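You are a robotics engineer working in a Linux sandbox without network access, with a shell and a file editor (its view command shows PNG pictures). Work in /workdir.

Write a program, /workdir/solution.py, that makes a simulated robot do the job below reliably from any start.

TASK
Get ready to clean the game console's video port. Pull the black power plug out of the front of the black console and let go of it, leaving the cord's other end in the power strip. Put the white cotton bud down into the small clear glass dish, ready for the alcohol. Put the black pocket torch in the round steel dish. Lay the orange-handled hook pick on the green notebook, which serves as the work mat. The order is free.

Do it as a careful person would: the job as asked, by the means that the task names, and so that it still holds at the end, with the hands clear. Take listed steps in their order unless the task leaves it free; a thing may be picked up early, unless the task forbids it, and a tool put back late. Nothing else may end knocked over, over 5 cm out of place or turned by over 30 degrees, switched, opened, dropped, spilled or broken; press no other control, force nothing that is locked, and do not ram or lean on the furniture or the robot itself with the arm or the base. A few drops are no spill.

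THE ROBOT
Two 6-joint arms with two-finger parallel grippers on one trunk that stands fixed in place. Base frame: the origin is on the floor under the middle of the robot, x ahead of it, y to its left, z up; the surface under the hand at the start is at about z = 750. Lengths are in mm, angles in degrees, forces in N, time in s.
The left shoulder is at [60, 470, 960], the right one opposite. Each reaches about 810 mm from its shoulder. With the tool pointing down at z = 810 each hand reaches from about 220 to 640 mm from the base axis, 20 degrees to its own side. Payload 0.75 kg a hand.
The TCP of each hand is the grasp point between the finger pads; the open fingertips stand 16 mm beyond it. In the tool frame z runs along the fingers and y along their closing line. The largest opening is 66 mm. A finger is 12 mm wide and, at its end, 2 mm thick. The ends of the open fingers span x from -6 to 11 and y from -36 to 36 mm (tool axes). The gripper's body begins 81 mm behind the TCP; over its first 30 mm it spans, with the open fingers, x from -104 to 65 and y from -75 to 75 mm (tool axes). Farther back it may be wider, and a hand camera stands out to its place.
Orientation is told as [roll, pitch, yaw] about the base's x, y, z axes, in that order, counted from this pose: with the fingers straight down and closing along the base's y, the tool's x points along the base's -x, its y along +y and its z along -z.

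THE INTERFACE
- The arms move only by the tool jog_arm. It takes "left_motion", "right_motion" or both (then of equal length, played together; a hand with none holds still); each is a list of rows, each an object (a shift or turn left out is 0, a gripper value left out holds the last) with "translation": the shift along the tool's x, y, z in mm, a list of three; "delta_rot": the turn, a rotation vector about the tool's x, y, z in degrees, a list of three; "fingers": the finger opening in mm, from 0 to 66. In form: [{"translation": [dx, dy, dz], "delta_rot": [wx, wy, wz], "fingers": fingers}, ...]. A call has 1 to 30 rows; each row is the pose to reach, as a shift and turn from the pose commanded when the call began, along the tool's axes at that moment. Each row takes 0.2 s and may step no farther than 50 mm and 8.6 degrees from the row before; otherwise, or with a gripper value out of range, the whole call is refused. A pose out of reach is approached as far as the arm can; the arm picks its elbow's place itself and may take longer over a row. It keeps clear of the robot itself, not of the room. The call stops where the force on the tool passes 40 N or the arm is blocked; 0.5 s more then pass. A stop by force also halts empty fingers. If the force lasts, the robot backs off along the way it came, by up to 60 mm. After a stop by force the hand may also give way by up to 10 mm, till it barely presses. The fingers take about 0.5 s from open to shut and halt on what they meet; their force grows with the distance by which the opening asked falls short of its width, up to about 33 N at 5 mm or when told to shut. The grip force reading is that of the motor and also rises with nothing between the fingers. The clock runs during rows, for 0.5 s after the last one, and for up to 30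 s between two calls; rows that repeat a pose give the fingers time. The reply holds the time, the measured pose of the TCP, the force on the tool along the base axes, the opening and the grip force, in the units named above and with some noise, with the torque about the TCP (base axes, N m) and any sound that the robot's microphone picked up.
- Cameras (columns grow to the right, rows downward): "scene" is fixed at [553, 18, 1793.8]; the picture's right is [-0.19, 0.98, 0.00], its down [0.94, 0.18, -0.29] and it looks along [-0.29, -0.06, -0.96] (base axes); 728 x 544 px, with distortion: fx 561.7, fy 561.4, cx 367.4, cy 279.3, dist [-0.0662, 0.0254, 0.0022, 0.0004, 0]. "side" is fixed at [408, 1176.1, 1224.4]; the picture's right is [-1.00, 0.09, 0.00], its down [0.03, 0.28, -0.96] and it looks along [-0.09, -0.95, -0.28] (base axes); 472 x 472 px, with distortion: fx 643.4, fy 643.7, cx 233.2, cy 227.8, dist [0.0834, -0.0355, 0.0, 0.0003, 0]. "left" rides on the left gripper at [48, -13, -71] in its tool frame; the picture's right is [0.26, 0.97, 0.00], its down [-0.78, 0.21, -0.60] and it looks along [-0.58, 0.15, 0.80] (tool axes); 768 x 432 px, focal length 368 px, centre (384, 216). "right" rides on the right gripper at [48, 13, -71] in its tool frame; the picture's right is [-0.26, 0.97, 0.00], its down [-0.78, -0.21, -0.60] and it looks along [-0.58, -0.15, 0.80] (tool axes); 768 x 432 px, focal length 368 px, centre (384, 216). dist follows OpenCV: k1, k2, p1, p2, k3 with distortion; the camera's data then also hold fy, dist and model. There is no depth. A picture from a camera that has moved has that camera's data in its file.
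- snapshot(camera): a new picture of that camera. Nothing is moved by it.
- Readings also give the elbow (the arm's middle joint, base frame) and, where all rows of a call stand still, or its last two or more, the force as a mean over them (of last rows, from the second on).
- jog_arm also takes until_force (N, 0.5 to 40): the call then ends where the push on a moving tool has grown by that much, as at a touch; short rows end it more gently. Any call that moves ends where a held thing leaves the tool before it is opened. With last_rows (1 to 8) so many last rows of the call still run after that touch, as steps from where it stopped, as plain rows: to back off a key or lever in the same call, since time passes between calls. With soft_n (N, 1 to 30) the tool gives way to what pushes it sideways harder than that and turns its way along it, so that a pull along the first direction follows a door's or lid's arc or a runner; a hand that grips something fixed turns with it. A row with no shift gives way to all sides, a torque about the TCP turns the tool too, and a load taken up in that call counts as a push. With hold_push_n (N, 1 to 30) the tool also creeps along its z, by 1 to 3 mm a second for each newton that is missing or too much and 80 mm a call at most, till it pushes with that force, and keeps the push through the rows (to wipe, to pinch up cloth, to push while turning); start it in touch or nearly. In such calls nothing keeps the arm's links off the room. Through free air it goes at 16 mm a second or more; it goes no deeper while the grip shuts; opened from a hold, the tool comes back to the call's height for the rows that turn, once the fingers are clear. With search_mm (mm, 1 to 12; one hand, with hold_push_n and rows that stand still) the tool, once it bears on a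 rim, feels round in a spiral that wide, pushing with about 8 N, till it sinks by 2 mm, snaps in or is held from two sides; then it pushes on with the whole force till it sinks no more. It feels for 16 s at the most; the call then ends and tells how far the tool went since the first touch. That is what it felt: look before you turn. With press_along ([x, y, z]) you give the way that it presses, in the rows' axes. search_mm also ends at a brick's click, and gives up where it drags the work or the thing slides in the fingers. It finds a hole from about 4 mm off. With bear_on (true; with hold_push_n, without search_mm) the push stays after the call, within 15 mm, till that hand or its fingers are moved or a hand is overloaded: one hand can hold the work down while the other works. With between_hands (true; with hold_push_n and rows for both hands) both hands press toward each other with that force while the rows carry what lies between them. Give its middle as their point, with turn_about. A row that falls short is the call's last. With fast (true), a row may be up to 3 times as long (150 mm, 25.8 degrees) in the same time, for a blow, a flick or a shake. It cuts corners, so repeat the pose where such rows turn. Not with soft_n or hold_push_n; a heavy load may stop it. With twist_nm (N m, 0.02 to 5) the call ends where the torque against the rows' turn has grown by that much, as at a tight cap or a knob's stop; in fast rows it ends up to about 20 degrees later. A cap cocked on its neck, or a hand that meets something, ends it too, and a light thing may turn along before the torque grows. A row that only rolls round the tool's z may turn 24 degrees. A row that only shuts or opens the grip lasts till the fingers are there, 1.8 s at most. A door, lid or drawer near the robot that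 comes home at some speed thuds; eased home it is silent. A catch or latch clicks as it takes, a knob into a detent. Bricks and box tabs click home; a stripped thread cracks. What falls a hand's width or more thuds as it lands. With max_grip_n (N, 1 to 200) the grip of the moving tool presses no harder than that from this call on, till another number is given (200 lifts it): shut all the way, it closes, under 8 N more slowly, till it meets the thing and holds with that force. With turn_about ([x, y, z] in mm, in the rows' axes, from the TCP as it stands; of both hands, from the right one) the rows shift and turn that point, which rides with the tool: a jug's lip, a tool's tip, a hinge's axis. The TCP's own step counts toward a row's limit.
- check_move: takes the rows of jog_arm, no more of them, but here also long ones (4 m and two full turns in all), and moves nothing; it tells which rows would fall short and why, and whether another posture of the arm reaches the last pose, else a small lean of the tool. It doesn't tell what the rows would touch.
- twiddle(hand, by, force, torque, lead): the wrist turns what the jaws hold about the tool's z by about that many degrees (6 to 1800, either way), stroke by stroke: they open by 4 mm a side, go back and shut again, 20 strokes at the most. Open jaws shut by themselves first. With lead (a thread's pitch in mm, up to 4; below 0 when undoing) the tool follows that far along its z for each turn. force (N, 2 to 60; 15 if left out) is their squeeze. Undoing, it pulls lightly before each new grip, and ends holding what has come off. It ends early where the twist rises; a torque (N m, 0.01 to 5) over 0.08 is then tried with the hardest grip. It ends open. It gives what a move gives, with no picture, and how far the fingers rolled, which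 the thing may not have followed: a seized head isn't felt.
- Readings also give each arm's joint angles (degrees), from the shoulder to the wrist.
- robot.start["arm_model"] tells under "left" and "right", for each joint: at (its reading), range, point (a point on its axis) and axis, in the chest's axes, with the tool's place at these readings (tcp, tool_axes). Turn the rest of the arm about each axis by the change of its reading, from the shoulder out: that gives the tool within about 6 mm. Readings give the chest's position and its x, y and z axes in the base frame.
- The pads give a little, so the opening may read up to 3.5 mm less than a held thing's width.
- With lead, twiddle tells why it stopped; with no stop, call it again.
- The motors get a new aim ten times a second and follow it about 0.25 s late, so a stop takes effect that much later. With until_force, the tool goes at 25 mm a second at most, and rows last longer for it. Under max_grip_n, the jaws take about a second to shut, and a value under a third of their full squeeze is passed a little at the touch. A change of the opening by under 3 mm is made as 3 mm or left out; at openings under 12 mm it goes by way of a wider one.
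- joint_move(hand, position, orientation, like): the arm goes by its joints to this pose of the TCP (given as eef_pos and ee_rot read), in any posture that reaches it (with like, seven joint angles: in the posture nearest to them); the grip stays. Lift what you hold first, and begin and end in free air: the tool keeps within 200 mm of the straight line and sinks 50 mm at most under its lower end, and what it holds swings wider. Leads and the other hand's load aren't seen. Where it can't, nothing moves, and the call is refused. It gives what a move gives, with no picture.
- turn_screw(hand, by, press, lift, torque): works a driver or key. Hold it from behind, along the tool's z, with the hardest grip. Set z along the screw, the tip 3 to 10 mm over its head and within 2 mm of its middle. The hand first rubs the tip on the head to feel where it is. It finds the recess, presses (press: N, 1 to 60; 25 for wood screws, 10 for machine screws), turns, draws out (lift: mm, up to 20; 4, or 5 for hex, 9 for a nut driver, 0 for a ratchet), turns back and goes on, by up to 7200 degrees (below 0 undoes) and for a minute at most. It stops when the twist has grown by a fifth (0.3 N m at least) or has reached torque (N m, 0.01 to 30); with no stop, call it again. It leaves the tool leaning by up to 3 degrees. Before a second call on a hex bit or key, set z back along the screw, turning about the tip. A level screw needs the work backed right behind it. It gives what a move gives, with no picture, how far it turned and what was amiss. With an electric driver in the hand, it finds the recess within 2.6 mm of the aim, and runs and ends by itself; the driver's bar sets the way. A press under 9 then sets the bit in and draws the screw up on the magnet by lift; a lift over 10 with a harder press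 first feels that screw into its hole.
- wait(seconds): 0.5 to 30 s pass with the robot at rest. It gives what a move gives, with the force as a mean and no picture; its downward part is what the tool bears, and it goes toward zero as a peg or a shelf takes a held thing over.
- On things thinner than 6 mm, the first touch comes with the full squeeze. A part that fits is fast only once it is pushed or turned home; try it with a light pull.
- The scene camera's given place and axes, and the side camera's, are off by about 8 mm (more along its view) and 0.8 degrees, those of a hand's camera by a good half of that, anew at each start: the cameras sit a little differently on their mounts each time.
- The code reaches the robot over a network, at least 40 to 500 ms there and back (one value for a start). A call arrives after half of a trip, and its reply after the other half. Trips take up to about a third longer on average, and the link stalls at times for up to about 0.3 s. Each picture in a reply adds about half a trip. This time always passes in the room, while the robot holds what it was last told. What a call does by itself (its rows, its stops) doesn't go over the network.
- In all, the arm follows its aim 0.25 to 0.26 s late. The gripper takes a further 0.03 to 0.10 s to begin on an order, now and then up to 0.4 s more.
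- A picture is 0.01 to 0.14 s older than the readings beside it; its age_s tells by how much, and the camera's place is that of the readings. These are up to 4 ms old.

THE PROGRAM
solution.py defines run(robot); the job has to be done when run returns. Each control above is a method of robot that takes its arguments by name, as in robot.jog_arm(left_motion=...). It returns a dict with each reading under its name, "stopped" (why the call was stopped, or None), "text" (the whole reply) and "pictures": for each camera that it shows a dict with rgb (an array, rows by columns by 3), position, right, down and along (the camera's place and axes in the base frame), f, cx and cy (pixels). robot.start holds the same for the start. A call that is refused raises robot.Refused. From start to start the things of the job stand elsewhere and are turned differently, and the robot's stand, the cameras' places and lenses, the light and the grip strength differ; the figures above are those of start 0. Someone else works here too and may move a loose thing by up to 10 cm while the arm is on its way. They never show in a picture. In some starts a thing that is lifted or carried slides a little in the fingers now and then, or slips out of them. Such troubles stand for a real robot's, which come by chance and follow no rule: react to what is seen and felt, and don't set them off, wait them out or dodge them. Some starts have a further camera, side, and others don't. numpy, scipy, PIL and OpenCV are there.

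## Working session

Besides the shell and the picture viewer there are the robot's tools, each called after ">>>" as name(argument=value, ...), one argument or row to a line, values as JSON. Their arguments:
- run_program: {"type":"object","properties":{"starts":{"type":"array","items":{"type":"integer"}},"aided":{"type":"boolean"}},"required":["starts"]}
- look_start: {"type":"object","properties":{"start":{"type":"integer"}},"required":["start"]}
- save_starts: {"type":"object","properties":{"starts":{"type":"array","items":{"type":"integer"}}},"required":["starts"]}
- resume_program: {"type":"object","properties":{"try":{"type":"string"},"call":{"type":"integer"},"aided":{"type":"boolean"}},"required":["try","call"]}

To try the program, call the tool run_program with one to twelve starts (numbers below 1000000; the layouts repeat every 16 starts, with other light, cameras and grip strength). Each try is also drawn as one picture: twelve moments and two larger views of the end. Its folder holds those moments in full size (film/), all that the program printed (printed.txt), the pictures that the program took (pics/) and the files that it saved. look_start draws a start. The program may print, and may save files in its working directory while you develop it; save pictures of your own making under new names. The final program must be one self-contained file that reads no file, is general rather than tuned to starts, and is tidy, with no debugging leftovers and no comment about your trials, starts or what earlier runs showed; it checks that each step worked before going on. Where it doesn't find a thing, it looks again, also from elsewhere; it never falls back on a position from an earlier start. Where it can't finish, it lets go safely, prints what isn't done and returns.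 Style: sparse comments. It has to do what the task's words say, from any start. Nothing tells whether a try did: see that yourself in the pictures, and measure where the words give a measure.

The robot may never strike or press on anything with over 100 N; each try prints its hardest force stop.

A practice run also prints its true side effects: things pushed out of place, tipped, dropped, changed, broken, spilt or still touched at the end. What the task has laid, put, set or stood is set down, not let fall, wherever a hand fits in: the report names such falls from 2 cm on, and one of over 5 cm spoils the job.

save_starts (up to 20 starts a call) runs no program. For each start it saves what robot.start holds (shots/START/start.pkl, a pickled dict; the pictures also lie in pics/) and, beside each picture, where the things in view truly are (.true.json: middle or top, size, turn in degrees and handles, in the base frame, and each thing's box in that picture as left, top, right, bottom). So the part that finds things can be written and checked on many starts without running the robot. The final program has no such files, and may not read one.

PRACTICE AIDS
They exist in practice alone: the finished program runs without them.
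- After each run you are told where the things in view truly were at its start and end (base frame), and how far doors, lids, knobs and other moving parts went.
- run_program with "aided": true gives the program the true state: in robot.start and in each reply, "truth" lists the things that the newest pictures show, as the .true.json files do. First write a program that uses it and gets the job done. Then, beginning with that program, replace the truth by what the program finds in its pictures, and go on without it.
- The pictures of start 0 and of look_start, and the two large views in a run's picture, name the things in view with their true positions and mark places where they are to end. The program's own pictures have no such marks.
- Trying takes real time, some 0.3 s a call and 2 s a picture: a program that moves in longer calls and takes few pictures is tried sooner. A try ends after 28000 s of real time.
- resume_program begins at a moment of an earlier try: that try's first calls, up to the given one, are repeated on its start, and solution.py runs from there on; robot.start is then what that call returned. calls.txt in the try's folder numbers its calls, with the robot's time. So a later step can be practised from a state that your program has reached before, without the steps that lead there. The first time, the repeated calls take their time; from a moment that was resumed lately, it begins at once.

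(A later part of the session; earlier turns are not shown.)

```bash
cd /workdir; cat src/d_job.py
```

```text
# ---------------------------------------------------------------- the job

# Poses as (x, y toward the arm's own side, z, yaw inward, tilt).
PARKED = (330, 540, 1020, 0, 0)
CALIBRATION = ((300, 330, 1000, 0, 0), (390, 190, 1000, 0, 0), (260, 130, 980, -28, 0), (340, 370, 950, 35, 0),
               (440, 200, 990, 15, -15), (340, 150, 900, -10, 14), (300, 60, 930, -45, 0), (400, 300, 900, 20, 0))
VIEW_DISTANCE = {"torch": 220, "pick": 220, "bud": 190, "notebook": 380, "steel dish": 290, "glass": 190, "console": 290}
SURE = {"torch": 0.6, "pick": 0.6, "bud": 0.62, "notebook": 0.6, "steel dish": 0.55, "glass": 0.55, "console": 0.45}
GLASS_AND_BUD = Shape(80, 80, 40, 45)
PLUG_GAPS = 15.0, 26.0
PULL = 36.0


class Job:
    def __init__(self, robot):
        self.robot = robot
        readings = dict(robot.start)
        self.arms = tuple(Arm(robot, side, readings) for side in ("left", "right"))
        self.table = Table()
        self.scene = View(robot.start["pictures"]["scene"])
        self.seen_by = {}
        self.tugged = self.plug_free = False

    def other(self, arm):
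        return self.arms[arm is self.arms[0]]

    def nearest(self, position):
        return min(self.arms, key=lambda arm: norm(position - arm.shoulder))

    # ------------------------------------------------------------ moving

    def posture(self, arm, pose):
        x, y, z, yaw, tilt = pose
        return np.array([x, arm.sign * y, z], float), attitude(-arm.sign * yaw, tilt)

    def travel(self, arm, position, axes, rest=1):
        """Rise as far as needed, swing over and come down to a pose."""
        points = arm.points()
        ends = (arm.pose, (position, axes))
        for height in (58, 70, 85, 110, 150, 190, 230):
            raised = [(p + max(0, TABLE + height - placed(points, p, r)[:, 2].min()) * UP, r) for p, r in ends]
            joints = [arm.inverse(*pose) for pose in raised]
            swept = placed(points, *arm.forward(np.linspace(*joints, 30)))
            room = self.table.clearance(swept, [arm.load.name] if arm.load else [])
            if swept[..., 2].min() > TABLE + 54 and room.min() > min(16, room[0] - 2, room[-1] - 2):
                break
        if norm(raised[0][0] - ends[0][0]) > 6:
            arm.line(*raised[0], rest=0)
        sinks = norm(raised[1][0] - position) > 6
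        arm.swing(joints[1], rest=0 if sinks else rest)
        if sinks:
            arm.line(position, axes, rest=rest)

    def park(self, arm):
        position, axes = self.posture(arm, PARKED)
        if norm(arm.pose[0] - position) > 40:
            self.travel(arm, position, axes)

    def go(self, arm, position, axes, rest=1):
        self.park(self.other(arm))
        self.travel(arm, position, axes, rest)

    def calibrate(self, arm):
        pictures = []
        for shift in ((0, 0, 0, 0, 0), (25, -35, 15, -12, 0)):
            for pose in CALIBRATION:
                arm.swing(arm.inverse(*self.posture(arm, np.add(pose, shift))), rest=4)
                pictures.append(arm.snapshot())
            if arm.calibrate(pictures):
                break
        self.park(arm)
        return True

    # ------------------------------------------------------------ looking

    def overview(self):
        for arm in self.arms:
            self.park(arm)
        self.scene = View(self.robot.snapshot(camera="scene")["pictures"]["scene"])
        return True

    def stays(self, name, spot, within=16.0):
        """True if a thing is seen where it was seen before."""
        last = self.table.spots.get(name)
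        return last is not None and norm((spot.position - last.position)[:2]) < within

    def sightings(self, view, name, near):
        floor = self.table.floor(near) if name in HANDLING else 0.0
        spots = FINDERS[name](view, near - 175, near + 175, TABLE + floor)
        return [spot for spot in spots if self.table.has_room(name, spot)]

    def detect(self, view, name, near):
        spots = self.sightings(view, name, near)
        return next((spot for spot in spots if spot.score >= SURE[name] - 0.12 * self.stays(name, spot)), None)

    def in_place(self, arm, view, name):
        """True if the part of a thing that shows from just above it is where the thing was seen before."""
        last = self.table.spots[name]
        for spot in self.sightings(view, name, last.position)[:1]:
            if name not in HANDLING:
                return self.stays(name, spot)
            aside = abs((spot.position - last.position) @ heading(last.yaw + 90))
            return aside < 5 and abs(wrap(spot.yaw - last.yaw, 180)) < 8 and self.stays(name, spot, 16 if spot.whole else 32)
        return False

    def way_clear(self, arm, view, position, axes):
        """False if a dish shows in a new place, where the hand would meet it."""
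        points = placed(arm.points(), position, axes)
        return not any(spot.score > least and not self.stays(name, spot) and SHAPES[name].distance(spot, points).min() < 6
                       for name, least in (("steel dish", 0.3), ("glass", 0.4)) for spot in self.sightings(view, name, position)[:1])

    def look(self, arm, name, guess, like=None, avoid=(), shape=None):
        """A picture of where a thing is thought to be, if the arm can take one."""
        shape = shape or (CONSOLE_CORNER if name == "console" else SHAPES[name])
        if not arm.load:
            arm.opening = OPEN
        if like is None:
            like = attitude(0 if name == "console" else yaw_of(guess.position - arm.shoulder))
        viewpoint = self.table.viewpoint(arm, shape.outline(guess), VIEW_DISTANCE[name], like, avoid)
        if viewpoint is None:
            return None
        self.go(arm, *viewpoint[1:], rest=4)
        return arm.look()

    def guesses(self, name):
        """Places to look for a thing, the likeliest first."""
        low, high = AREAS.get(name, WORK_AREA)
        last = self.table.spots.get(name)
        if last:
            yield from [last] * 3
            self.overview()
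        hints = FINDERS[name](self.scene, low, high, TABLE)
        yield from [hint for hint in hints if self.table.has_room(name, hint)][:3]
        grid = [np.array([x, y, TABLE]) for x in np.arange(low[0] + 90, high[0] - 90, 130)
                for y in np.arange(low[1] + 120, high[1] - 60, 130)]
        start = last.position if last else np.mean(grid, axis=0)
        yield from (Spot(place) for place in sorted(grid, key=lambda place: norm(place - start)))

    def locate(self, name, arm=None, like=None):
        """Find a thing with a hand's camera, close by and in full view. What has moved is looked at twice."""
        tried = []
        for guess in self.guesses(name):
            for _ in range(4):
                seer = arm or self.nearest(guess.position)
                view = self.look(seer, name, guess, like, tried)
                if view is None:
                    break
                tried.append(view.position)
                spot = self.detect(view, name, guess.position)
                if spot is None:
                    break
                if name in self.table.spots:
                    settled = self.stays(name, spot) and (spot.whole or arm is not None and arm.load)
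                else:
                    settled = spot.whole and norm((spot.position - guess.position)[:2]) < 45
                if settled or spot.whole:
                    self.table.spots[name] = spot
                if settled:
                    self.seen_by[name] = seer
                    return spot
                guess = spot
        raise Missing(f"the {name} was not found")

    def known(self, name):
        return self.table.spots.get(name) or self.locate(name)

    # ------------------------------------------------------------ loose things

    def choose_grip(self, name):
        """Look at a thing and its place with the arm that suits them best, and plan how that arm takes it."""
        home = HANDLING[name].home
        for other in self.table.neighbours(name, 130):
            if other not in self.seen_by and other != "console":
                self.locate(other)
        plan = self.table.transfer(self.arms, name)
        for _ in range(4):
            arm, like = (plan.arm, plan.axes) if plan else (None, None)
            if plan and not plan.midway and name != "bud" and self.seen_by.get(home) is not arm:
                self.locate(home, arm)
            self.locate(name, arm, like)
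            plan = self.table.transfer(self.arms, name, like)
            if plan is None:
                raise Trouble(f"the {name} is out of reach")
            if plan.arm is arm and norm(turn_vector(like.T @ plan.axes)) < 45:
                return plan
        raise Trouble(f"the {name} does not stay put")

    def take(self, name):
        """Pick a thing up, and return the arm that holds it."""
        for _ in range(2):
            _, position, axes, load, arm, _ = self.choose_grip(name)
            arm.opening = load.opening
            self.go(arm, position + 50 * UP, axes, rest=3)
            view = arm.look()
            if self.in_place(arm, view, name) and self.way_clear(arm, view, position, axes):
                break
            self.seen_by.clear()
        height = arm.touch(position, axes)
        if height > 6:
            raise Trouble(f"the fingers met something above the {name}")
        along = load.axes[:, 0]
        load.position = load.position + along * (along @ axes.T @ (position + height * UP - arm.pose[0]))
        arm.fingers(0, rest=5)
        if not load.fits(arm.gap):
            raise Trouble(f"the fingers did not shut on the {name}")
        arm.load = load
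        arm.line(arm.pose[0] + 60 * UP, speed=12)
        self.check_hold(arm)
        return arm

    def holds(self, arm):
        return arm.gap > 0.6 * HANDLING[arm.load.name].gaps[0]

    def check_hold(self, arm):
        if not self.holds(arm):
            raise Trouble(f"the {arm.load.name} is not in the fingers")

    def forget_load(self, arm):
        position, axes = arm.pose
        middle = position + axes @ arm.load.position
        self.table.spots[arm.load.name] = Spot(np.r_[middle[:2], TABLE], yaw_of(axes @ arm.load.axes[:, 0]))
        arm.load = None

    def deliver(self, arm):
        """Put what the arm holds in its place, or else where the other arm can take over."""
        name, table = arm.load.name, self.table
        home = HANDLING[name].home
        for _ in range(2):
            cost, position, axes = table.set_down(arm, table.home_poses(arm, name))
            if np.isfinite(cost) and (name == "bud" or self.seen_by.get(home) is not arm):
                self.locate(home, arm, attitude(yaw_of(-axes[:, 0])))
                cost, position, axes = table.set_down(arm, table.home_poses(arm, name))
            if not np.isfinite(cost):
                return self.lay_aside(arm, self.other(arm))
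            if name == "bud":
                return self.stand_bud(arm, position, axes)
            self.go(arm, position + 50 * UP, axes, rest=3)
            if home == "notebook" or self.in_place(arm, arm.look(), home):
                break
            self.seen_by.clear()
        self.lay(arm, position, axes)

    def lay(self, arm, position, axes):
        self.check_hold(arm)
        if arm.touch(position, axes, above=9) > 8:
            raise Trouble(f"the {arm.load.name} met something above its place")
        self.release(arm, arm.load.opening)

    def lay_aside(self, arm, *takers):
        for taker in (*takers, arm):
            cost, position, axes = self.table.set_down(arm, self.table.midway_poses(arm, taker, arm.load.name))
            if np.isfinite(cost):
                self.go(arm, position + 50 * UP, axes)
                return self.lay(arm, position, axes)
        raise Trouble(f"no place for the {arm.load.name} is in reach")

    def stand_bud(self, arm, position, axes):
        inward = heading(yaw_of(-axes[:, 0]))
        self.go(arm, position + 55 * UP + 9 * inward, axes)
        self.check_hold(arm)
        for height, speed in ((42, 8), (32, 6), (14, 6), (5, 4), (0, 4)):
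            arm.line(position + height * UP + min(9, 0.3 * height) * inward, axes, speed, rest=2)
        self.release(arm, 16)

    def release(self, arm, opening):
        position, axes = arm.pose
        if arm.load:
            self.forget_load(arm)
        for gap in np.linspace(arm.gap + 5, max(opening, arm.gap + 12), 3):
            arm.fingers(min(gap, OPEN), rest=1)
        arm.line(position - 30 * axes[:, 2] + 25 * UP, speed=12, rest=0)

    def bud_in_glass(self):
        glass = self.locate("glass")
        arm, views = self.nearest(glass.position), []
        for _ in range(3):
            view = self.look(arm, "glass", glass, None, [v.position for v in views], GLASS_AND_BUD)
            if view is None:
                break
            if any(leaning_bud((view, other), glass.position, TABLE) > 0.6 for other in views):
                return True
            views.append(view)
        return False

    def is_home(self, name):
        """Look whether a thing lies in its place. What was last seen far from it doesn't."""
        home = HANDLING[name].home
        if norm((self.known(name).position - self.known(home).position)[:2]) > SHAPES[home].length / 2 + 20:
            return False
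        if name == "bud":
            return self.bud_in_glass()
        place, shape = self.locate(home), SHAPES[name]
        spot = self.locate(name, self.seen_by[home])
        if name == "torch":
            return norm((spot.position - place.position)[:2]) < 24
        ends = spot.position + np.outer(shape.ahead + np.array([-0.5, 0.5]) * shape.length, heading(spot.yaw))
        return replace(SHAPES[home], height=200).distance(place, ends).max() < 0

    def put_away(self, name):
        """One move toward having a thing in its place. True once it is seen there."""
        arm = next((arm for arm in self.arms if arm.load), None)
        if arm is None and self.is_home(name):
            return True
        self.deliver(arm or self.take(name))
        return False

    # ------------------------------------------------------------ the plug

    def plug_grip(self, console):
        """The arm and pose to take the plug by its sides. At the edge of its reach the hand stands a little askew."""
        ahead = heading(console.yaw)
        tilts, skews = np.array(list(product(range(25, 56, 5), (0, -4, 4, -8, 8)))).T
        axes = np.array([attitude(console.yaw + skew, tilt) for tilt, skew in zip(tilts, skews)])
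        plug = (console.position + PLUG_FROM_LIGHT @ [ahead, heading(console.yaw + 90)])[:2]
        positions = np.r_[plug, TABLE + PLUG_HEIGHT] - 9 * axes[:, :, 2]
        ways = []
        for arm in self.arms:
            cost = sum(self.table.strain(arm, positions + shift, axes, hand_points(42), ["console"]) for shift in (0, -PULL * ahead))
            cost += 0.1 * np.abs(tilts - 35) + 0.6 * np.abs(skews) + 4 * np.maximum(3 - arm.slack(positions, axes), 0)
            ways += zip(cost, [arm] * len(cost), positions, axes)
        cost, *way = min(ways, key=lambda way: way[0])
        if not np.isfinite(cost):
            raise Trouble("the plug is out of reach")
        return way

    def pull(self, arm, ahead):
        """Draw the held plug straight back, more briskly if the force limit ends a pull early."""
        start, axes = arm.pose
        for speed in (14, 20, 28, 28, 28):
            try:
                arm.line(start - PULL * ahead + 2 * UP, axes, speed)
            except Trouble:
                arm.fingers(0)
            if arm.gap < PLUG_GAPS[0]:
                raise Trouble("the plug slipped from the fingers")
            if (start - arm.pose[0]) @ ahead > 0.7 * PULL:
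                return arm.resync()
        raise Trouble("the plug does not come out")

    def unplug(self):
        """One move toward having the plug out. True once it has come free and the console's light is seen to be off."""
        console = self.known("console")
        arm = self.plug_grip(console)[0]
        view = self.look(arm, "console", console) if self.tugged else None
        dark = view is not None and console_is_dark(view, console, TABLE)
        if dark and self.plug_free:
            return True
        if not dark:
            console = self.locate("console", arm)
        arm, position, axes = self.plug_grip(console)
        ahead = heading(console.yaw)
        arm.opening = 42.0
        self.go(arm, position - 30 * axes[:, 2] + 35 * UP, axes)
        for back, speed in ((30, 12), (14, 8), (5, 5), (0, 4)):
            arm.line(position - back * axes[:, 2], axes, speed, rest=2)
        arm.fingers(0, rest=5)
        if PLUG_GAPS[0] < arm.gap < PLUG_GAPS[1]:
            self.tugged = True
            self.pull(arm, ahead)
            axes = attitude(yaw_of(axes[:, 2]), min(np.degrees(np.arccos(-axes[2, 2])), 42))
            lowest = (fingertips(arm.gap) @ axes[2]).min()
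            arm.touch(np.r_[(position - PULL * ahead)[:2], TABLE - lowest], axes, above=5)
        elif not dark:
            raise Trouble("the fingers did not shut on the plug")
        self.plug_free = True
        self.release(arm, 42)
        return False

    # ------------------------------------------------------------ the whole

    def recover(self):
        """After trouble: find out what the hands hold, let go of anything else, and bring them into free air."""
        self.seen_by.clear()
        for arm in self.arms:
            for _ in range(3):
                try:
                    if arm.load and not self.holds(arm):
                        self.forget_load(arm)
                    low = arm.pose[0][2] < TABLE + 75
                    if low and arm.load:
                        arm.line(np.r_[arm.pose[0][:2], TABLE + 80], speed=12)
                    elif low:
                        self.release(arm, arm.gap)
                    arm.resync()
                    break
                except Trouble:
                    continue

    def persist(self, step, *args, tries=9):
        """Repeat a step until it is seen to be done. Returns what stood in its way, if anything."""
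        reason = "it did not hold"
        while tries > 0:
            tries -= 1
            try:
                if step(*args):
                    return None
            except Trouble as trouble:
                reason = str(trouble)
                tries -= 4 * isinstance(trouble, Missing)
                self.recover()
        return reason

    def empty_hands(self):
        for arm in self.arms:
            if arm.load:
                self.lay_aside(arm)
        return True

    def stand_back(self):
        for arm in self.arms:
            self.park(arm)
        return True

    def do(self):
        for arm in self.arms:
            arm.resync()
        self.persist(self.overview)
        for arm in self.arms:
            self.persist(self.calibrate, arm, tries=3)
        for name in ("console", "notebook", "steel dish", "torch", "glass", "pick", "bud"):
            self.persist(self.known, name, tries=2)
        steps = {"the torch is not in the steel dish": (self.put_away, "torch"), "the plug is not pulled": (self.unplug,),
                 "the pick is not on the notebook": (self.put_away, "pick"), "the bud is not in the glass": (self.put_away, "bud")}
        # The second round looks at everything again and mends what has changed.
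        reasons = {}
        for lack, step in [*steps.items()] * 2:
            reasons[lack] = self.persist(*step)
            self.persist(self.empty_hands, tries=3)
        self.persist(self.stand_back, tries=3)
        for lack, reason in reasons.items():
            if reason:
                print(f"Not done: {lack} ({reason}).")


def run(robot):
    Job(robot).do()
```

```bash
cd /workdir; cat src/b_see.py
```

```text
# ---------------------------------------------------------------- finding things

@dataclass
class Spot:
    """Where a thing was seen. `whole` tells that nothing hid a part of it."""
    position: np.ndarray
    yaw: float = 0.0
    score: float = 0.0
    whole: bool = True


def ramp(value, low, high):
    return np.clip((value - low) / (high - low), 0, 1).astype(np.float32)


def blur(chart, image, mm):
    return cv2.GaussianBlur(image, (0, 0), max(mm / chart.step, 0.5))


def correlate(image, kernel):
    return cv2.filter2D(np.float32(image), -1, np.float32(kernel), borderType=cv2.BORDER_CONSTANT)


def offsets(chart, radius):
    line = np.arange(-int(radius / chart.step), int(radius / chart.step) + 1) * chart.step
    return np.meshgrid(line, line, indexing="ij")


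def peaks(chart, score, least, apart, most=4):
    score, found = score.copy(), []
    while len(found) < most and score.max() >= least:
        row, col = np.unravel_index(score.argmax(), score.shape)
        found.append((row, col))
        cv2.circle(score, (int(col), int(row)), int(apart / chart.step), -9.0, -1)
    return found


def table_level(chart):
    """How bright the bare table is around each place."""
    usual = np.percentile(chart.gray[chart.valid], 70)
    stride = max(1, int(6 / chart.step))
    small = np.uint8(np.where(chart.valid, chart.gray, usual)[::stride, ::stride])
    return np.maximum(cv2.resize(cv2.medianBlur(small, 17), chart.gray.shape[::-1]), 0.45 * usual).astype(np.float32)


def bright_lines(chart, mm):
    """By what share each place is brighter than what lies within `mm` of it, and that ground."""
    gray = blur(chart, chart.gray, 0.7)
    size = 2 * int(mm / chart.step) + 1
    ground = cv2.morphologyEx(gray, cv2.MORPH_OPEN, cv2.getStructuringElement(cv2.MORPH_ELLIPSE, (size, size)))
    return (gray - ground) / (ground + 15), ground


def orange(rgb):
    red, green, blue = np.moveaxis(rgb, 2, 0)
    return ramp((red - np.maximum(green, blue)) / (red + 12), 0.22, 0.36)


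def find_bars(chart, evidence, length, width, least, margin=8.0, most=4):
    """Bars of this size filled with evidence and clear of it all round, the best first."""
    evidence = evidence * chart.valid
    inner = evidence + 0.35 * ~chart.valid
    x, y = offsets(chart, np.hypot(length, width) / 2 + 2 * margin)
    best, best_yaw = np.full(evidence.shape, -9, np.float32), np.zeros(evidence.shape)
    for yaw in np.arange(0, 180, np.clip(90 * width / length, 4, 10)):
        c, s, _ = heading(yaw)
        along, across = np.abs(x * c + y * s) - length / 2, np.abs(y * c - x * s) - width / 2
        inside = (along <= 0) & (across <= 0)
        flanks = (along <= 0) & (across > 3) & (across <= 3 + margin)
        ends = (along > 3) & (along <= 3 + margin) & (across <= 0)
        score = correlate(inner, inside / inside.sum()) - correlate(evidence, flanks / flanks.sum() + 0.5 * ends / ends.sum())
        best_yaw[score > best] = yaw
        best = np.maximum(best, score)
    return [trim_bar(chart, evidence, Spot(chart.point(*at), best_yaw[at], float(best[at])), length, width)
            for at in peaks(chart, best, least, 0.6 * length, most)]


def bar_frame(chart, spot):
    apart = chart.point(*np.indices(chart.gray.shape)) - spot.position
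    return apart @ heading(spot.yaw), apart @ heading(spot.yaw + 90)


def trim_bar(chart, evidence, spot, length, width):
    """Centre a bar on its evidence, if all of it is in view."""
    for _ in range(3):
        along, across = bar_frame(chart, spot)
        box = (np.abs(along) < length / 2 + 7) & (np.abs(across) < width / 2 + 3)
        core = box & (np.abs(along) < length / 2 + 3) & (np.abs(across) < max(0.35 * width, 2))
        spot.whole = bool(chart.valid[core].mean() > 0.985)
        along, across, weight = along[box], across[box], evidence[box] ** 2
        if (weight > 0.25).sum() < 10 or width > length / 2:
            break
        slope, shift = np.polyfit(along, across, 1, w=np.sqrt(weight))
        middle = np.mean(np.percentile(along[weight > 0.25], [1.5, 98.5])) if spot.whole else 0.0
        spot.position = spot.position + middle * heading(spot.yaw) + (shift + slope * middle) * heading(spot.yaw + 90)
        spot.yaw += np.degrees(np.arctan(slope))
    return spot


def ring_score(chart, radius, width, weight=1.0):
    """For each centre, how well sharp edges run along a circle round it, and the share of it in view."""
    gray = np.log(blur(chart, chart.gray, 0.4 * width) + 10)
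    down, right = np.gradient(gray - blur(chart, gray, 2 * width))
    power = down ** 2 + right ** 2
    valid = cv2.erode(np.uint8(chart.valid), np.ones((5, 5), np.uint8))
    gain = weight * valid / (power + 1.5 * np.median(power[chart.valid]) + 1e-7)
    x, y = offsets(chart, radius + 3 * width)
    ring = np.exp(-0.5 * ((np.hypot(x, y) - radius) / width) ** 2)
    ring, angle = ring / ring.sum(), 2 * np.arctan2(y, x)
    score = correlate((down ** 2 - right ** 2) * gain, ring * np.cos(angle)) + correlate(2 * down * right * gain, ring * np.sin(angle))
    share = correlate(valid, ring)
    return score / np.maximum(share, 0.7), share


def find_torch(view, low, high, z):
    """A black bar; the yaw points to the head, toward which the orange button sits 15 mm off the middle."""
    chart = Chart(view, z + 10, low, high, 1.5)
    if chart.valid.sum() < 200:
        return []
    button = orange(chart.rgb) * chart.valid
    shade = cv2.morphologyEx(chart.gray, cv2.MORPH_OPEN, np.ones((3, 3), np.uint8)) / table_level(chart)
    spots = [spot for limit in (0.5, 0.38, 0.3)
             for spot in find_bars(chart, np.maximum(ramp(shade, limit, 0.75 * limit), button), 110, 18, 0.45)]
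    for spot in spots:
        along, across = bar_frame(chart, spot)
        weight = button * (np.abs(along) < 55) * (np.abs(across) < 11)
        area = weight.sum() * chart.step ** 2
        spot.score += 0.2 * (15 < area < 160) - (area > 300)
        if 15 < area < 160:
            at = np.average(along, weights=weight)
            ends = [(np.abs(along - at - side * 56) < 11) & (np.abs(across) < 6) for side in (1, -1)]
            ahead, behind = (np.where(chart.valid, shade, 0.4)[end].sum() / (end.sum() + 1) for end in ends)
            side = 1 if ahead > behind else -1
            spot.position = spot.position + (at - 15 * side) * (abs(at - 15 * side) > 6) * heading(spot.yaw)
            spot.yaw += 180 * (side < 0)
    return sorted((s for s in spots if s.score > 0.55), key=lambda s: -s.score)


def find_pick(view, low, high, z):
    """The pick's handle; the yaw points along the shaft, where the handle has its neck."""
    chart = Chart(view, z + 8.5, low, high, 1.0)
    evidence = orange(chart.rgb)
    spots = find_bars(chart, evidence, 65, 15, 0.55)
    for spot in spots:
        along, across = bar_frame(chart, spot)
        ahead, behind = (evidence[(np.abs(along - at) < 7) & (np.abs(across) < 12)].sum() for at in (21, -21))
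        spot.yaw += 180 * (ahead > behind)
    return spots


def bud_flaws(view, spot):
    """How unlike a bud a bright line is: a bud is straight, swells at both ends and stops there."""
    along, across = np.arange(-50, 50, 0.5), np.arange(-7, 7.1, 0.4)
    points = spot.position + along[:, None, None] * heading(spot.yaw) + across[:, None] * heading(spot.yaw + 90)
    pixels = np.clip(view.project(points), -50, 5000).astype(np.float32)
    shown = cv2.remap(1 - view.hidden, pixels, None, cv2.INTER_NEAREST).all(1)
    rgb = cv2.remap(view.rgb, pixels, None, cv2.INTER_LINEAR, borderMode=cv2.BORDER_REPLICATE).astype(np.float32)
    gray = cv2.GaussianBlur(rgb.mean(2), (0, 0), 0.5, sigmaY=3)
    ground = np.maximum(gray[:, :6].mean(1), gray[:, -6:].mean(1))
    excess = np.maximum(gray[:, 6:-6] - ground[:, None], 0)
    shaft = shown & (np.abs(along) < 26)
    if shaft.sum() < 20:
        return 0.2
    peak = excess.max(1) + 1e-3
    width, peak = 0.4 * excess.sum(1) / peak, peak / np.median(peak[shaft])
    flaws = 0.4 * ramp(np.percentile(np.abs(across[6:-6][excess[shaft].argmax(1)]), 85), 1.2, 2.2)
    close, thickness = norm(view.position - spot.position) < 600, np.median(width[shaft])
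    flaws += 0.3 * close * ramp(thickness, 2.6, 3.6)
    for side in (1, -1):
        head, past = ((side * along > low) & (side * along < high) for low, high in ((25, 37), (42, 48)))
        if close and shown[head].all():
            flaws += 0.2 * ramp((width * (peak > 0.35))[head].max() - thickness, 0.8, 0.3)
        if shown[past].all():
            flaws += 0.4 * max(ramp(np.median(peak[past]), 0.25, 0.6), orange(rgb[past]).mean())
    return float(flaws)


def find_bud(view, low, high, z):
    chart = Chart(view, z + 2.5, low, high, 1.0)
    if chart.valid.sum() < 200:
        return []
    lines, ground = bright_lines(chart, 4)
    level = table_level(chart)
    tint = (chart.rgb[..., 0] - chart.rgb[..., 2]) / (chart.gray + 10)
    white = ramp(np.abs(blur(chart, tint, 0.7) - np.median(tint[chart.valid])), 0.25, 0.15)
    evidence = ramp(lines, 0.025, 0.085) * ramp(ground / level, 0.55, 0.7) * ramp(chart.gray / level, 0.93, 1.03) * white
    spots = find_bars(chart, evidence, 75, 2.8, 0.45, margin=6.0, most=10)
    for spot in spots:
        spot.score -= bud_flaws(view, spot)
    return sorted((s for s in spots if s.score > 0.3), key=lambda s: -s.score)


def find_notebook(view, low, high, z):
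    chart = Chart(view, z + 13, low, high, 3.0)
    red, green, blue = np.moveaxis(chart.rgb, 2, 0)
    evidence = ramp((green - np.maximum(red, blue)) / (green + 12), 0.07, 0.15)
    evidence = cv2.morphologyEx(evidence, cv2.MORPH_CLOSE, np.ones((7, 7), np.uint8))
    spots = find_bars(chart, evidence, 210, 148, 0.5)
    for spot in spots:
        along, across = bar_frame(chart, spot)
        spot.whole = bool(chart.valid[(np.abs(along) < 110) & (np.abs(across) < 80)].mean() > 0.8)
    return spots


def find_steel_dish(view, low, high, z):
    rim, floor = (Chart(view, z + height, low, high, 1.0) for height in (41, 12.5))
    if min(rim.valid.sum(), floor.valid.sum()) < 200:
        return []
    score, share = ring_score(rim, 73.5, 1.6)
    score = score + 0.5 * ring_score(floor, 63.0, 2.0)[0]
    return [Spot(rim.point(*at), 0.0, float(score[at]), bool(share[at] > 0.6)) for at in peaks(rim, score, 0.15, 80)]


def plain_ground(chart):
    """Where nothing dark or coloured lies."""
    return ramp(chart.gray / table_level(chart), 0.55, 0.75) * ramp(np.ptp(chart.rgb, axis=2) / (chart.gray + 10), 0.45, 0.3)


def find_glass(view, low, high, z):
    """The glass shows as a faint rim circle over a floor circle, and tints the table a little green."""
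    coarse = view.position[2] - z > 600
    step, width = (1.0, 1.6) if coarse else (0.6, 0.9)
    rim, floor = (Chart(view, z + height, low, high, step) for height in (34.5, 4))
    if min(rim.valid.sum(), floor.valid.sum()) < 200:
        return []
    plain, near = plain_ground(rim), np.ones((9, 9), np.uint8)
    score, share = ring_score(rim, 22.5, width, cv2.erode(plain, near))
    score = score + 0.7 * ring_score(floor, 19.5, 1.3 * width, cv2.erode(plain_ground(floor), near))[0]
    distance = np.hypot(*offsets(rim, 40))
    disc, around = distance < 20, (distance > 30) & (distance < 40)
    tint = np.log((rim.rgb[..., 1] + 10) / (rim.rgb[..., 0] + 10))
    weight = plain * rim.valid
    inside, outside = (correlate(tint * weight, k) / (correlate(weight, k) + 1) for k in (disc, around))
    score += 6 * np.clip(inside - outside, -0.02, 0.025) - correlate((1 - plain) * rim.valid, disc / disc.sum())
    return [Spot(rim.point(*at), 0.0, float(score[at]), bool(share[at] > 0.75)) for at in peaks(rim, score, 0.2, 30)]


def console_marks(chart):
    """What shows of the console's lit light bar and of its teal stripe."""
    red, green, blue = np.moveaxis(chart.rgb, 2, 0)
    light = ramp(bright_lines(chart, 4)[0], 0.25, 0.6) * ramp((red - blue) / (red + 12), 0.08, 0.2)
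    return light, ((np.minimum(green, blue) - red) / (green + 12) > 0.16) & chart.valid


def find_console(view, low, high, z):
    """The console's light bar, with the teal stripe to its left; the yaw points from front to back."""
    chart = Chart(view, z + 56, low, high, 0.8)
    if chart.valid.sum() < 200:
        return []
    light, teal = console_marks(chart)
    spots = []
    for spot in find_bars(chart, light, 43, 3.5, 0.45, margin=6.0):
        spot.yaw = wrap(spot.yaw + 90, 180)
        along, across = bar_frame(chart, spot)
        stripe = teal & (along > -22) & (along < 180) & (np.abs(across - 52) < 6 + 0.06 * np.abs(along))
        if stripe.sum() > 60 and np.ptp(along[stripe]) > 50:
            spot.yaw += np.degrees(np.arctan(np.polyfit(along[stripe], across[stripe], 1)[0]))
            spots.append(spot)
    return spots


def console_is_dark(view, console, z):
    """True if the teal stripe shows in its place and the light bar beside it is out."""
    chart = Chart(view, z + 56, console.position - 90, console.position + 90, 0.8)
    light, teal = console_marks(chart)
    along, across = bar_frame(chart, console)
    bar = (np.abs(along) < 14) & (np.abs(across) < 26)
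    stripe = teal & (along > -22) & (np.abs(across - 52) < 12)
    return chart.valid[bar].mean() > 0.8 and stripe.sum() > 60 and light[bar].sum() < 30


def leaning_bud(views, glass, z):
    """How well all views show a bud that stands on the glass's floor and leans on its rim."""
    x, y, yaws = np.array(list(product(range(-18, 19, 2), range(-18, 19, 2), np.radians(range(0, 360, 3))))).T
    feet, level = np.c_[x, y], np.c_[np.cos(yaws), np.sin(yaws)]
    along = (feet * level).sum(1)
    run = np.sqrt(np.maximum(along ** 2 + 22 ** 2 - x ** 2 - y ** 2, 0)) - along
    keep = (norm(feet) < 19) & (run > 15)
    feet, ways = np.c_[feet, 0 * x + 8][keep], unit(np.c_[level * run[:, None], 0 * x + 28][keep])
    points = np.r_[glass[:2], z] + feet[:, None] + ways[:, None] * np.linspace(4, 68, 17)[:, None]
    scores = []
    for view in views:
        gray = cv2.GaussianBlur(view.rgb.mean(2).astype(np.float32), (0, 0), 1.5)
        ground = cv2.morphologyEx(gray, cv2.MORPH_OPEN, cv2.getStructuringElement(cv2.MORPH_ELLIPSE, (19, 19)))
        evidence = cv2.dilate(ramp((gray - ground) / (ground + 15), 0.03, 0.1), np.ones((3, 3), np.uint8)) * (1 - view.hidden)
        scores.append(cv2.remap(evidence, view.project(points).astype(np.float32), None, cv2.INTER_LINEAR).mean(1))
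    return float(np.min(scores, axis=0).max())


FINDERS = {"torch": find_torch, "pick": find_pick, "bud": find_bud, "notebook": find_notebook,
           "steel dish": find_steel_dish, "glass": find_glass, "console": find_console}
```

```bash
cd /workdir; cat src/c_plan.py
```

```text
# ---------------------------------------------------------------- planning

@dataclass(frozen=True)
class Shape:
    """A rounded box standing on the table, its middle `ahead` and `left` of the spot where it is seen."""
    length: float
    width: float
    rounding: float
    height: float
    ahead: float = 0.0
    left: float = 0.0
    wall: float = np.inf

    def distance(self, spot, points):
        apart = points - spot.position
        local = np.stack([apart @ heading(spot.yaw) - self.ahead, apart @ heading(spot.yaw + 90) - self.left], -1)
        excess = np.abs(local) - (np.array([self.length, self.width]) / 2 - self.rounding)
        flat = norm(np.maximum(excess, 0)) + np.minimum(excess.max(-1), 0) - self.rounding
        return np.maximum(np.maximum(flat, -flat - self.wall), points[..., 2] - TABLE - self.height)

    def outline(self, spot):
        angles = np.radians(np.arange(0, 360, 15))
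        around = np.stack([np.cos(angles), np.sin(angles)], -1)
        local = np.clip(1.5 * around, -1, 1) * (np.array([self.length, self.width]) / 2 - self.rounding)
        local = local + around * (self.rounding + 6) + [self.ahead, self.left]
        flat = spot.position[:2] + local @ np.array([heading(spot.yaw)[:2], heading(spot.yaw + 90)[:2]])
        return np.vstack([np.c_[flat, np.full(len(flat), TABLE + z)] for z in (0, self.height)])


SHAPES = {"torch": Shape(110, 22, 11, 23), "pick": Shape(136, 18, 9, 18, ahead=35.5), "bud": Shape(76, 6, 3, 5),
          "notebook": Shape(210, 155, 0, 13), "steel dish": Shape(150, 150, 75, 42, wall=13),
          "glass": Shape(47, 47, 23.5, 34, wall=5), "console": Shape(220, 270, 0, 60, ahead=80, left=84)}
CONSOLE_CORNER = Shape(120, 80, 0, 56, ahead=0, left=15)
TALL_ROW = Shape(400, 600, 0, 205, ahead=145, left=-470)
PLUG_FROM_LIGHT = np.array([-43.0, -14.0])
PLUG_HEIGHT = 29.0
FLOORS = {"notebook": 13.0, "steel dish": 13.5, "glass": 5.0}
PLATFORM_FRONT, PLATFORM_TOP = 175.0, 833.0
WORK_AREA = (178, -600), (660, 450)
AREAS = {"console": ((500, -450), (850, 250))}


@dataclass(frozen=True)
class Handling:
    """The choices in taking a loose thing, the best first: finger opening, place along it, tilt and sideways lean."""
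    home: str
    radius: float
    gaps: tuple
    openings: tuple
    places: tuple
    tilts: tuple
    leans: tuple


HANDLING = {"torch": Handling("steel dish", 9.5, (13, 19.5), (40, 30), (-4, -20, -36, 38), (0, 10, 20), (0, 6, 12, 18)),
            "pick": Handling("notebook", 8.5, (11, 18.5), (36, 28), (0, -18), (0, 10, 20, 30), (0, 6, 12, 18)),
            "bud": Handling("glass", 2.5, (0.3, 5), (20, 14), (13, 19), (0, 6, 12), (0, 4, 8))}


@dataclass
class Load:
    """A thing in the fingers: its spot and its axes, x along it, in the tool frame."""
    name: str
    position: np.ndarray
    axes: np.ndarray
    opening: float = OPEN

    def fits(self, gap):
        """True for a finger gap that suits the thing where it is held; the torch is thicker at its head."""
        low, high = HANDLING[self.name].gaps
        return low <= gap <= high + 4 * (self.name == "torch" and self.position @ self.axes[:, 0] < -20)

    def corners(self):
        shape, radius = SHAPES[self.name], HANDLING[self.name].radius + 1.5
        ends = shape.ahead + np.linspace(-0.5, 0.5, 7) * shape.length
        return self.position + hull_points(ends, (-radius, radius), (-radius, radius)) @ self.axes.T

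    def tool_poses(self, positions, axes):
        """The tool poses that bring the thing to these."""
        axes = axes @ self.axes.T
        return positions - axes @ self.position, axes


class Grip(NamedTuple):
    """A way to take a thing. `midway` tells that the arm can only bring it to where the other one takes over."""
    cost: float
    position: np.ndarray
    axes: np.ndarray
    load: Load
    arm: Arm
    midway: bool = False


def fingertips(gap):
    return hull_points((-6, 11), (-gap / 2 - 2.5, gap / 2 + 2.5), (TIP,))


def hand_points(gap):
    fingers = [fingertips(gap)] + [finger_section(gap, side, z) for side in (-1, 1) for z in (TIP, 5, -8, -22, -40, -60)]
    camera = hull_points((35, 62), (-32, 0, 32), (-64,))
    body = hull_points(np.linspace(-104, 65, 7), np.linspace(-75, 75, 7), (-81, -111))
    wrist = hull_points((-45, 0, 45), (-45, 0, 45), (-160, -220))
    return np.vstack(fingers + [camera, body, wrist, hull_points((-120,), (-30, 30), (-100, -145))])


def placed(points, positions, axes):
    """Tool-frame points at each of many tool poses."""
    return positions[..., None, :] + points @ np.swapaxes(axes, -1, -2)


class Table:
    """What is known of the things on the table."""

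    def __init__(self):
        self.spots = {}

    def clearance(self, points, skip=()):
        """For each set of points, its least distance to the things and to the robot's platform."""
        gaps = [np.maximum(points[..., 0] - PLATFORM_FRONT, points[..., 2] - PLATFORM_TOP)]
        gaps += [SHAPES[name].distance(spot, points) for name, spot in self.spots.items() if name not in skip]
        if "console" in self.spots:
            gaps.append(TALL_ROW.distance(self.spots["console"], points))
        return np.min(gaps, axis=0).min(-1)

    def floor(self, position):
        """The height over the table of what a thing at this place lies on."""
        for name in ("notebook", "steel dish"):
            if name in self.spots:
                solid = replace(SHAPES[name], wall=np.inf)
                if solid.distance(self.spots[name], np.r_[position[:2], 0]) < 0:
                    return FLOORS[name]
        return 0.0

    def has_room(self, name, spot):
        """False for a place where a thing can't be, so that what was seen there is something else."""
        low, high = AREAS.get(name, WORK_AREA)
        solids = ["console"] * (name != "console") + ["steel dish", "notebook"] * (name == "glass")
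        inside = (replace(SHAPES[n], wall=np.inf).distance(self.spots[n], np.r_[spot.position[:2], 0]) for n in solids if n in self.spots)
        return bool(np.all((low < spot.position[:2]) & (spot.position[:2] < high))) and min(inside, default=1) > 0

    def strain(self, arm, positions, axes, points, skip=()):
        """A cost that rises near joint limits and obstacles, and is infinite where a pose won't do."""
        slack = np.minimum(arm.slack(positions, axes), arm.slack(positions + 60 * UP, axes))
        room = self.clearance(placed(points, positions, axes), skip)
        cost = 0.5 * np.maximum(14 - slack, 0) + 0.03 * np.maximum(14 - room, 0) ** 2 + 20 * (room < 0)
        return np.where((slack > 0) & (room > -8), cost, np.inf)

    def neighbours(self, name, within):
        outline = SHAPES[name].outline(self.spots[name])
        return [other for other, spot in self.spots.items() if other != name and SHAPES[other].distance(spot, outline).min() < within]

    def grips(self, arm, name):
        """The easiest ways for an arm to take a thing, with the hand turned either way."""
        handling, spot = HANDLING[name], self.spots[name]
        floor = TABLE + self.floor(spot.position)
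        middle = np.r_[spot.position[:2], floor + handling.radius]
        skip = [name] + ["notebook"] * (self.floor(spot.position) == FLOORS["notebook"])
        tilts, leans = (sorted({*angles, *np.negative(angles)}) for angles in (handling.tilts, handling.leans))
        tilt, lean, index = np.array(list(product(tilts, leans, range(len(handling.places))))).T
        found = []
        for yaw in (spot.yaw, spot.yaw + 180):
            own_axes = euler("Z", yaw if name == "bud" else spot.yaw)
            axes = turn(lean[:, None] * heading(yaw)) @ euler("ZY", np.c_[0 * tilt + yaw, -tilt]) @ FINGERS_DOWN
            points = middle + np.take(handling.places, index)[:, None] * own_axes[:, 0]
            ways = []
            for rank, opening in enumerate(handling.openings):
                lowest = (axes[:, 2] @ fingertips(0.8 * opening).T).min(1)
                positions = points + axes[:, :, 2] * ((floor - middle[2] - lowest) / axes[:, 2, 2])[:, None]
                costs = 6 * np.abs(tilt) / max(tilts) + 9 * np.abs(lean) / max(leans) + 2.5 * (index + rank)
                costs = costs + self.strain(arm, positions, axes, hand_points(opening), skip)
                ways += [Grip(cost, position, frame, Load(name, frame.T @ (middle - position), frame.T @ own_axes, opening), arm)
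                         for cost, position, frame in zip(costs, positions, axes) if np.isfinite(cost)]
            found += sorted(ways, key=lambda way: way.cost)[:24]
        return sorted(found, key=lambda way: way.cost)

    def home_poses(self, arm, name):
        """Poses of a thing in its place, with a cost for each."""
        handling = HANDLING[name]
        home = self.spots[handling.home]
        base = np.r_[home.position[:2], TABLE + FLOORS[handling.home] + handling.radius]
        if name == "bud":
            # Its lower end goes near the wall, or it would topple over the rim.
            yaws, slopes = np.array(list(product(np.arange(0, 360, 10), (50, 44, 56)))).T
            axes = euler("ZY", np.c_[yaws, -slopes])
            return base + 3 * UP - 11.5 * np.array([heading(y) for y in yaws]) + 35.5 * axes[:, :, 0], axes, 0.4 * np.abs(slopes - 50)
        yaws = np.arange(0, 360, 10.0)
        axes = euler("ZY", np.c_[home.yaw + yaws, 0 * yaws])
        across = np.abs(np.sin(np.radians(yaws))) * (name == "pick")
        return base - SHAPES[name].ahead * axes[:, :, 0], axes, 2 * across

    def midway_poses(self, arm, other, name):
        """Poses of a thing on the bare table from which the other arm can take it."""
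        handling = HANDLING[name]
        x, y, yaws = np.array(list(product(range(220, 420, 20), range(-80, 81, 20), range(0, 360, 15))), float).T
        positions, axes = np.c_[x, y, 0 * x + TABLE + handling.radius], euler("ZY", np.c_[yaws, 0 * yaws])
        room = self.clearance(placed(Load(name, np.zeros(3), np.eye(3)).corners(), positions, axes), [name])
        keep = room > min(20, room.max() - 5)
        positions, axes, room = positions[keep], axes[keep], room[keep]
        taking = [self.strain(other, positions + handling.places[0] * flip[0, 0] * axes[:, :, 0] + (TIP - handling.radius) * UP,
                              axes @ flip @ FINGERS_DOWN, hand_points(handling.openings[0]), [name])
                  for flip in (np.eye(3), euler("Z", 180))]
        return positions, axes, np.min(taking, axis=0) + 0.15 * np.maximum(50 - room, 0)

    def set_down(self, arm, poses, load=None, start=None):
        """The best (cost, position, axes) for the tool to bring its load to one of these poses."""
        load, start = (arm.load, arm.joints) if load is None else (load, start)
        positions, axes = load.tool_poses(*poses[:2])
        turning = np.abs(arm.inverse(positions, axes) - start)[:, 3:].sum(1)
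        cost = poses[2] + 0.02 * turning + self.strain(arm, positions, axes, hand_points(load.opening), [load.name, "notebook"])
        best = cost.argmin()
        return cost[best], positions[best], axes[best]

    def transfer(self, arms, name, like=None):
        """The best grip to bring a thing home, if there is any. It is near the attitude `like`."""
        plans, home = [], self.spots[HANDLING[name].home].position
        for arm, other in (arms, arms[::-1]):
            grips = self.grips(arm, name)
            goals = [(self.home_poses(arm, name), 0, grips)]
            if grips and norm(home - other.shoulder) < norm(home - arm.shoulder):
                goals.append((self.midway_poses(arm, other, name), 18, grips[:2]))
            for poses, extra, ways in goals:
                for way in ways:
                    cost = way.cost + extra + self.set_down(arm, poses, way.load, arm.inverse(way.position, way.axes))[0]
                    cost += 0 if like is None else 0.03 * norm(turn_vector(like.T @ way.axes))
                    plans.append(way._replace(cost=cost, midway=extra > 0))
        return min((plan for plan in plans if np.isfinite(plan.cost)), key=lambda plan: plan.cost, default=None)

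    def viewpoint(self, arm, outline, distance, like, avoid=()):
        """The tool pose, if any, from which the hand's camera sees an outline best. It is near the attitude `like`."""
        own = arm.own_view()
        rows, cols = own.hidden.shape
        middle = outline.mean(0)
        aims = own.rays(np.array(list(product((0.17, 0.33, 0.5, 0.67, 0.83), (0.18, 0.3, 0.42, 0.56)))) * [cols, rows])
        attitudes = np.array([attitude(yaw_of(-like[:, 0]) + spin, tilt) for spin in range(0, 360, 30) for tilt in (0, -15, 15, 30)] + [like])
        index, aim, scale = np.array(list(product(range(len(attitudes)), range(len(aims)), (10, 13)))).T
        axes = attitudes[index]
        rays = np.einsum("nij,nj->ni", axes, aims[aim])
        positions = middle - rays * distance * scale[:, None] / 10 - axes @ own.position
        pixels = np.rint(own.project((outline - positions[:, None]) @ axes)).astype(int)
        inside = ((pixels > 8) & (pixels < [cols - 8, rows - 8])).all(-1)
        seen = inside & (own.hidden[pixels[..., 1].clip(0, rows - 1), pixels[..., 0].clip(0, cols - 1)] == 0)
        slant = np.degrees(np.arccos(-rays[:, 2]))
        cost = 120 * (1 - seen.mean(1)) + 0.06 * norm(turn_vector(like.T @ axes)) + 0.012 * slant ** 2 + (scale - 10)
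        for position in avoid:
            cost += 0.3 * np.maximum(100 - norm(positions + axes @ own.position - position), 0)
        ahead = (positions[:, 0] > PLATFORM_FRONT) & (norm((positions - arm.shoulder)[:, :2]) > 220)
        fit = np.flatnonzero(ahead & (arm.slack(positions, axes) > 4))
        fit = fit[np.argsort(cost[fit])[:400]]
        points = placed(arm.points(), positions[fit], axes[fit])
        fit = fit[(self.clearance(points) > 20) & (points[..., 2].min(-1) > TABLE + 62)]
        return (cost[fit[0]], positions[fit[0]], axes[fit[0]]) if len(fit) else None
```

```bash
cd /workdir/dev; cat build.sh mkexp.py e1.py; cat tpull.py tpull2.py sumr.sh; ls; ls ..; ls ../runs 2>/dev/null | tail -20
```

```text
#!/bin/bash
cd /workdir
if [ "$1" = final ]; then cat src/*.py > solution.py; else (cat src/*.py dev/tail_log.py; echo "DEVSNAP=${1:-0}"; cat dev/tail_run.py) > solution.py; fi
python3 -c "import ast;ast.parse(open('solution.py').read())" && wc -l solution.py
# mkexp.py RUN CALL body.py : solution.py = src + harness that rebuilds the Job's state at that call
from rl import *
run,call,body=sys.argv[1],int(sys.argv[2]),sys.argv[3]
n=0; L=runlog(run); st=L[0][2]; cmd={}
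for kind,kw,d,A,T,mark in replay(run):
    n+=kind not in('mark','start')
    if kind=='start': cmd={s:a.read_pose() for s,a in A.items()}
    if kind=='joint_move': cmd[kw['hand']]=(np.array(kw['position']),S.euler('xyz',kw['orientation'])@S.FINGERS_DOWN)
    if kind=='jog_arm':
        for s in A:
            if s+'_motion' in kw:
                r=kw[s+'_motion'][-1]; p,R=cmd[s]; cmd[s]=A[s].read_pose() if d['stopped'] else (p+R@r['translation'],R@S.turn(r['delta_rot']))
    if n==call and kind!='mark': break
def J(x): return json.loads(json.dumps(x,default=lambda a:np.asarray(a).tolist()))
start={k:v for k,v in st.items() if k not in('pictures','truth','text')}
pics={c:{k:v for k,v in p.items() if k!='rgb'}|{'shape':unpack(p)['rgb'].shape} for c,p in st['pictures'].items()}
src=''.join(open(f).read() for f in sorted(glob.glob('/workdir/src/*.py')))+open('tail_log.py').read()
src+='''
_START=%r
_PICS=%r
_STATE=%r
np.set_printoptions(suppress=True,precision=1)
def setup(robot):
    r=_Log(robot); now=robot.start
    r.start=dict(_START,pictures={c:dict(p,rgb=np.zeros(p['shape'],np.uint8)) for c,p in _PICS.items()})
    job=Job(r); job.arms[0].readings.update(now)
    for a in job.arms:
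        e,p,R=_STATE[a.side]; a.errors=np.array(e); a.command=np.array(p),np.array(R); a.in_step=True; a.opening=a.gap
    return job,r
'''%(J(start),J(pics),J({s:(a.errors,*cmd[s]) for s,a in A.items()}))
open('/workdir/solution.py','w').write(src+open(body).read())
def run(robot):
    job,r=setup(robot); a=job.arms[1]; a.opening=0.0
    P=lambda:np.array(r.truth['console power plug']['centre']); B=lambda:np.array(r.truth['console power button']['centre']); p0,b0=P(),B()
    def say(t): print(t,'%.1f'%r.time,a.pose[0],'F',a.readings['right_wrist_force'],'plug',P()-p0,'con',B()-b0)
    start,axes=a.pose; ahead=np.array([1.,0,0])
    a.snapshot()
    for k in range(7):
        try: a.line(np.r_[(a.pose[0]-REACH*ahead)[0],start[1],start[2]-DOWN],axes,SPEED); say('ran')
        except Trouble: say('stop'); a.fingers(0)
        a.snapshot()
        if (P()-p0-B()+b0)[0]<-16: break
    r.dump()
REACH,DOWN,SPEED=24,10,14
from rl import *
import re
for run in sys.argv[1:]:
  tr=open(glob.glob(f'/workdir/runs/{run}*/trace.txt')[0]).read()
  c=int(re.search(r'c(\d+) > pull',tr)[1]); e=int(re.search(r'c(\d+) > release',tr[tr.index('> pull'):])[1]); n=0; print(run)
  for kind,kw,d,A,T,mark in replay(run):
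    n+=kind not in('mark','start')
    if kind=='jog_arm' and c-1<=n<=min(e,c+9):
        a=A['right']; p,R=a.pose; print(' ',n,len(kw['right_motion']),p,'F',d['right_wrist_force'],d['right_finger_gap'],'STOP' if d['stopped'] else '', T['console power plug']['centre'],T.get('console power button',{}).get('centre'))
from rl import *
import re
for f in sorted(glob.glob('/workdir/runs/%s*/trace.txt'%(sys.argv[1] if len(sys.argv)>1 else ''))):
  run=f.split('/')[-2]; tr=open(f).read()
  if '> pull' not in tr: continue
  c=int(re.search(r'c(\d+) > pull',tr)[1]); e=int(re.search(r'c(\d+) > re(lease|cover)',tr[tr.index('> pull'):])[1]); n=0; o=[]
  for kind,kw,d,A,T,mark in replay(run):
    n+=kind not in('mark','start')
    if kind=='jog_arm' and n==c:
        p0=np.array(T['console power plug']['centre']); b0=p0+[65,14,28]; R=A['right'].pose[1]; head='%s (%d,%d) yaw%.0f tilt%.0f'%(run,*p0[:2],S.yaw_of(R[:,2]),np.degrees(np.arccos(-R[2,2])))
    if kind=='jog_arm' and c<n<=e and len(kw['right_motion'])>=3 and len(o)<7 and np.any(kw['right_motion'][-1]['translation']):
        p=np.array(T['console power plug']['centre'])-p0; b=np.array(T.get('console power button',{'centre':b0})['centre'])-b0
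        o.append('%s[%d,%d,%d|%d]'%('S' if d['stopped'] else '',*p,b[0]))
    if n>e+12: break
  print(head,' '.join(o),'end',np.array(T['console power plug']['centre'])-p0,np.array(T.get('console power button',{'centre':b0})['centre'])-b0)
#!/bin/bash
cd /workdir/runs
for d in $1*; do echo "== $d $(cat $d/printed.txt | grep -v '^$' | head -3 | cut -c1-200) looks $(grep -c 'look(' $d/trace.txt)"
grep -E "TROUBLE|STOPPED|detect.*None|calibrate.*False|Traceback|console_is_dark 0|> take|holds.*False|in_place.*False|way_clear.*False" $d/trace.txt | sed -E 's/^ *[0-9.]+ //; s/,view,/,/; s/stopped in row [0-9]+ \([a-z ]+\): //; s/\(the readings.*measured one//; s/; the commanded.*one//; s/\.[0-9]//g; s/> take/T/' | cut -c1-110 | head -${2:-25} | tr '\n' ';' ; echo; done
ba.py
ba2.py
build.sh
calt.py
camerr.py
chk.py
chk2.py
common.py
ds.py
e1.py
e2.py
e3.py
e4.py
e5.py
ed.py
exp_head.py
fitring.py
fm.py
held.py
jt.py
lag.py
lay.py
lib0.py
mkcal.py
mkexp.py
mkset.py
mont.py
moves.py
pnp.py
rl.py
slide.py
stall.py
stiff.py
sumr.sh
tail_log.py
tail_run.py
tail_survey.py
tbud.py
tbud2.py
tbud3.py
tcal.py
tds.py
tglass.py
thand.py
thov.py
thov2.py
tips.py
tplan.py
tplug.py
tpull.py
tpull2.py
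tr.sh
tsc.py
txy.py
txy2.py
zoom.py
zoom2.py
cal
dev
pics
runs
set
shots
solution.py
src
src_v1
src_v2
start0
view
011_start24
011_start25
011_start26
011_start27
011_start28
011_start29
011_start30
011_start31
012_start15
012_start27
012_start28
012_start29
012_start31
012_start47
013_start15
014_start15
015_start15
016_start15
017_start15
018_start15
```

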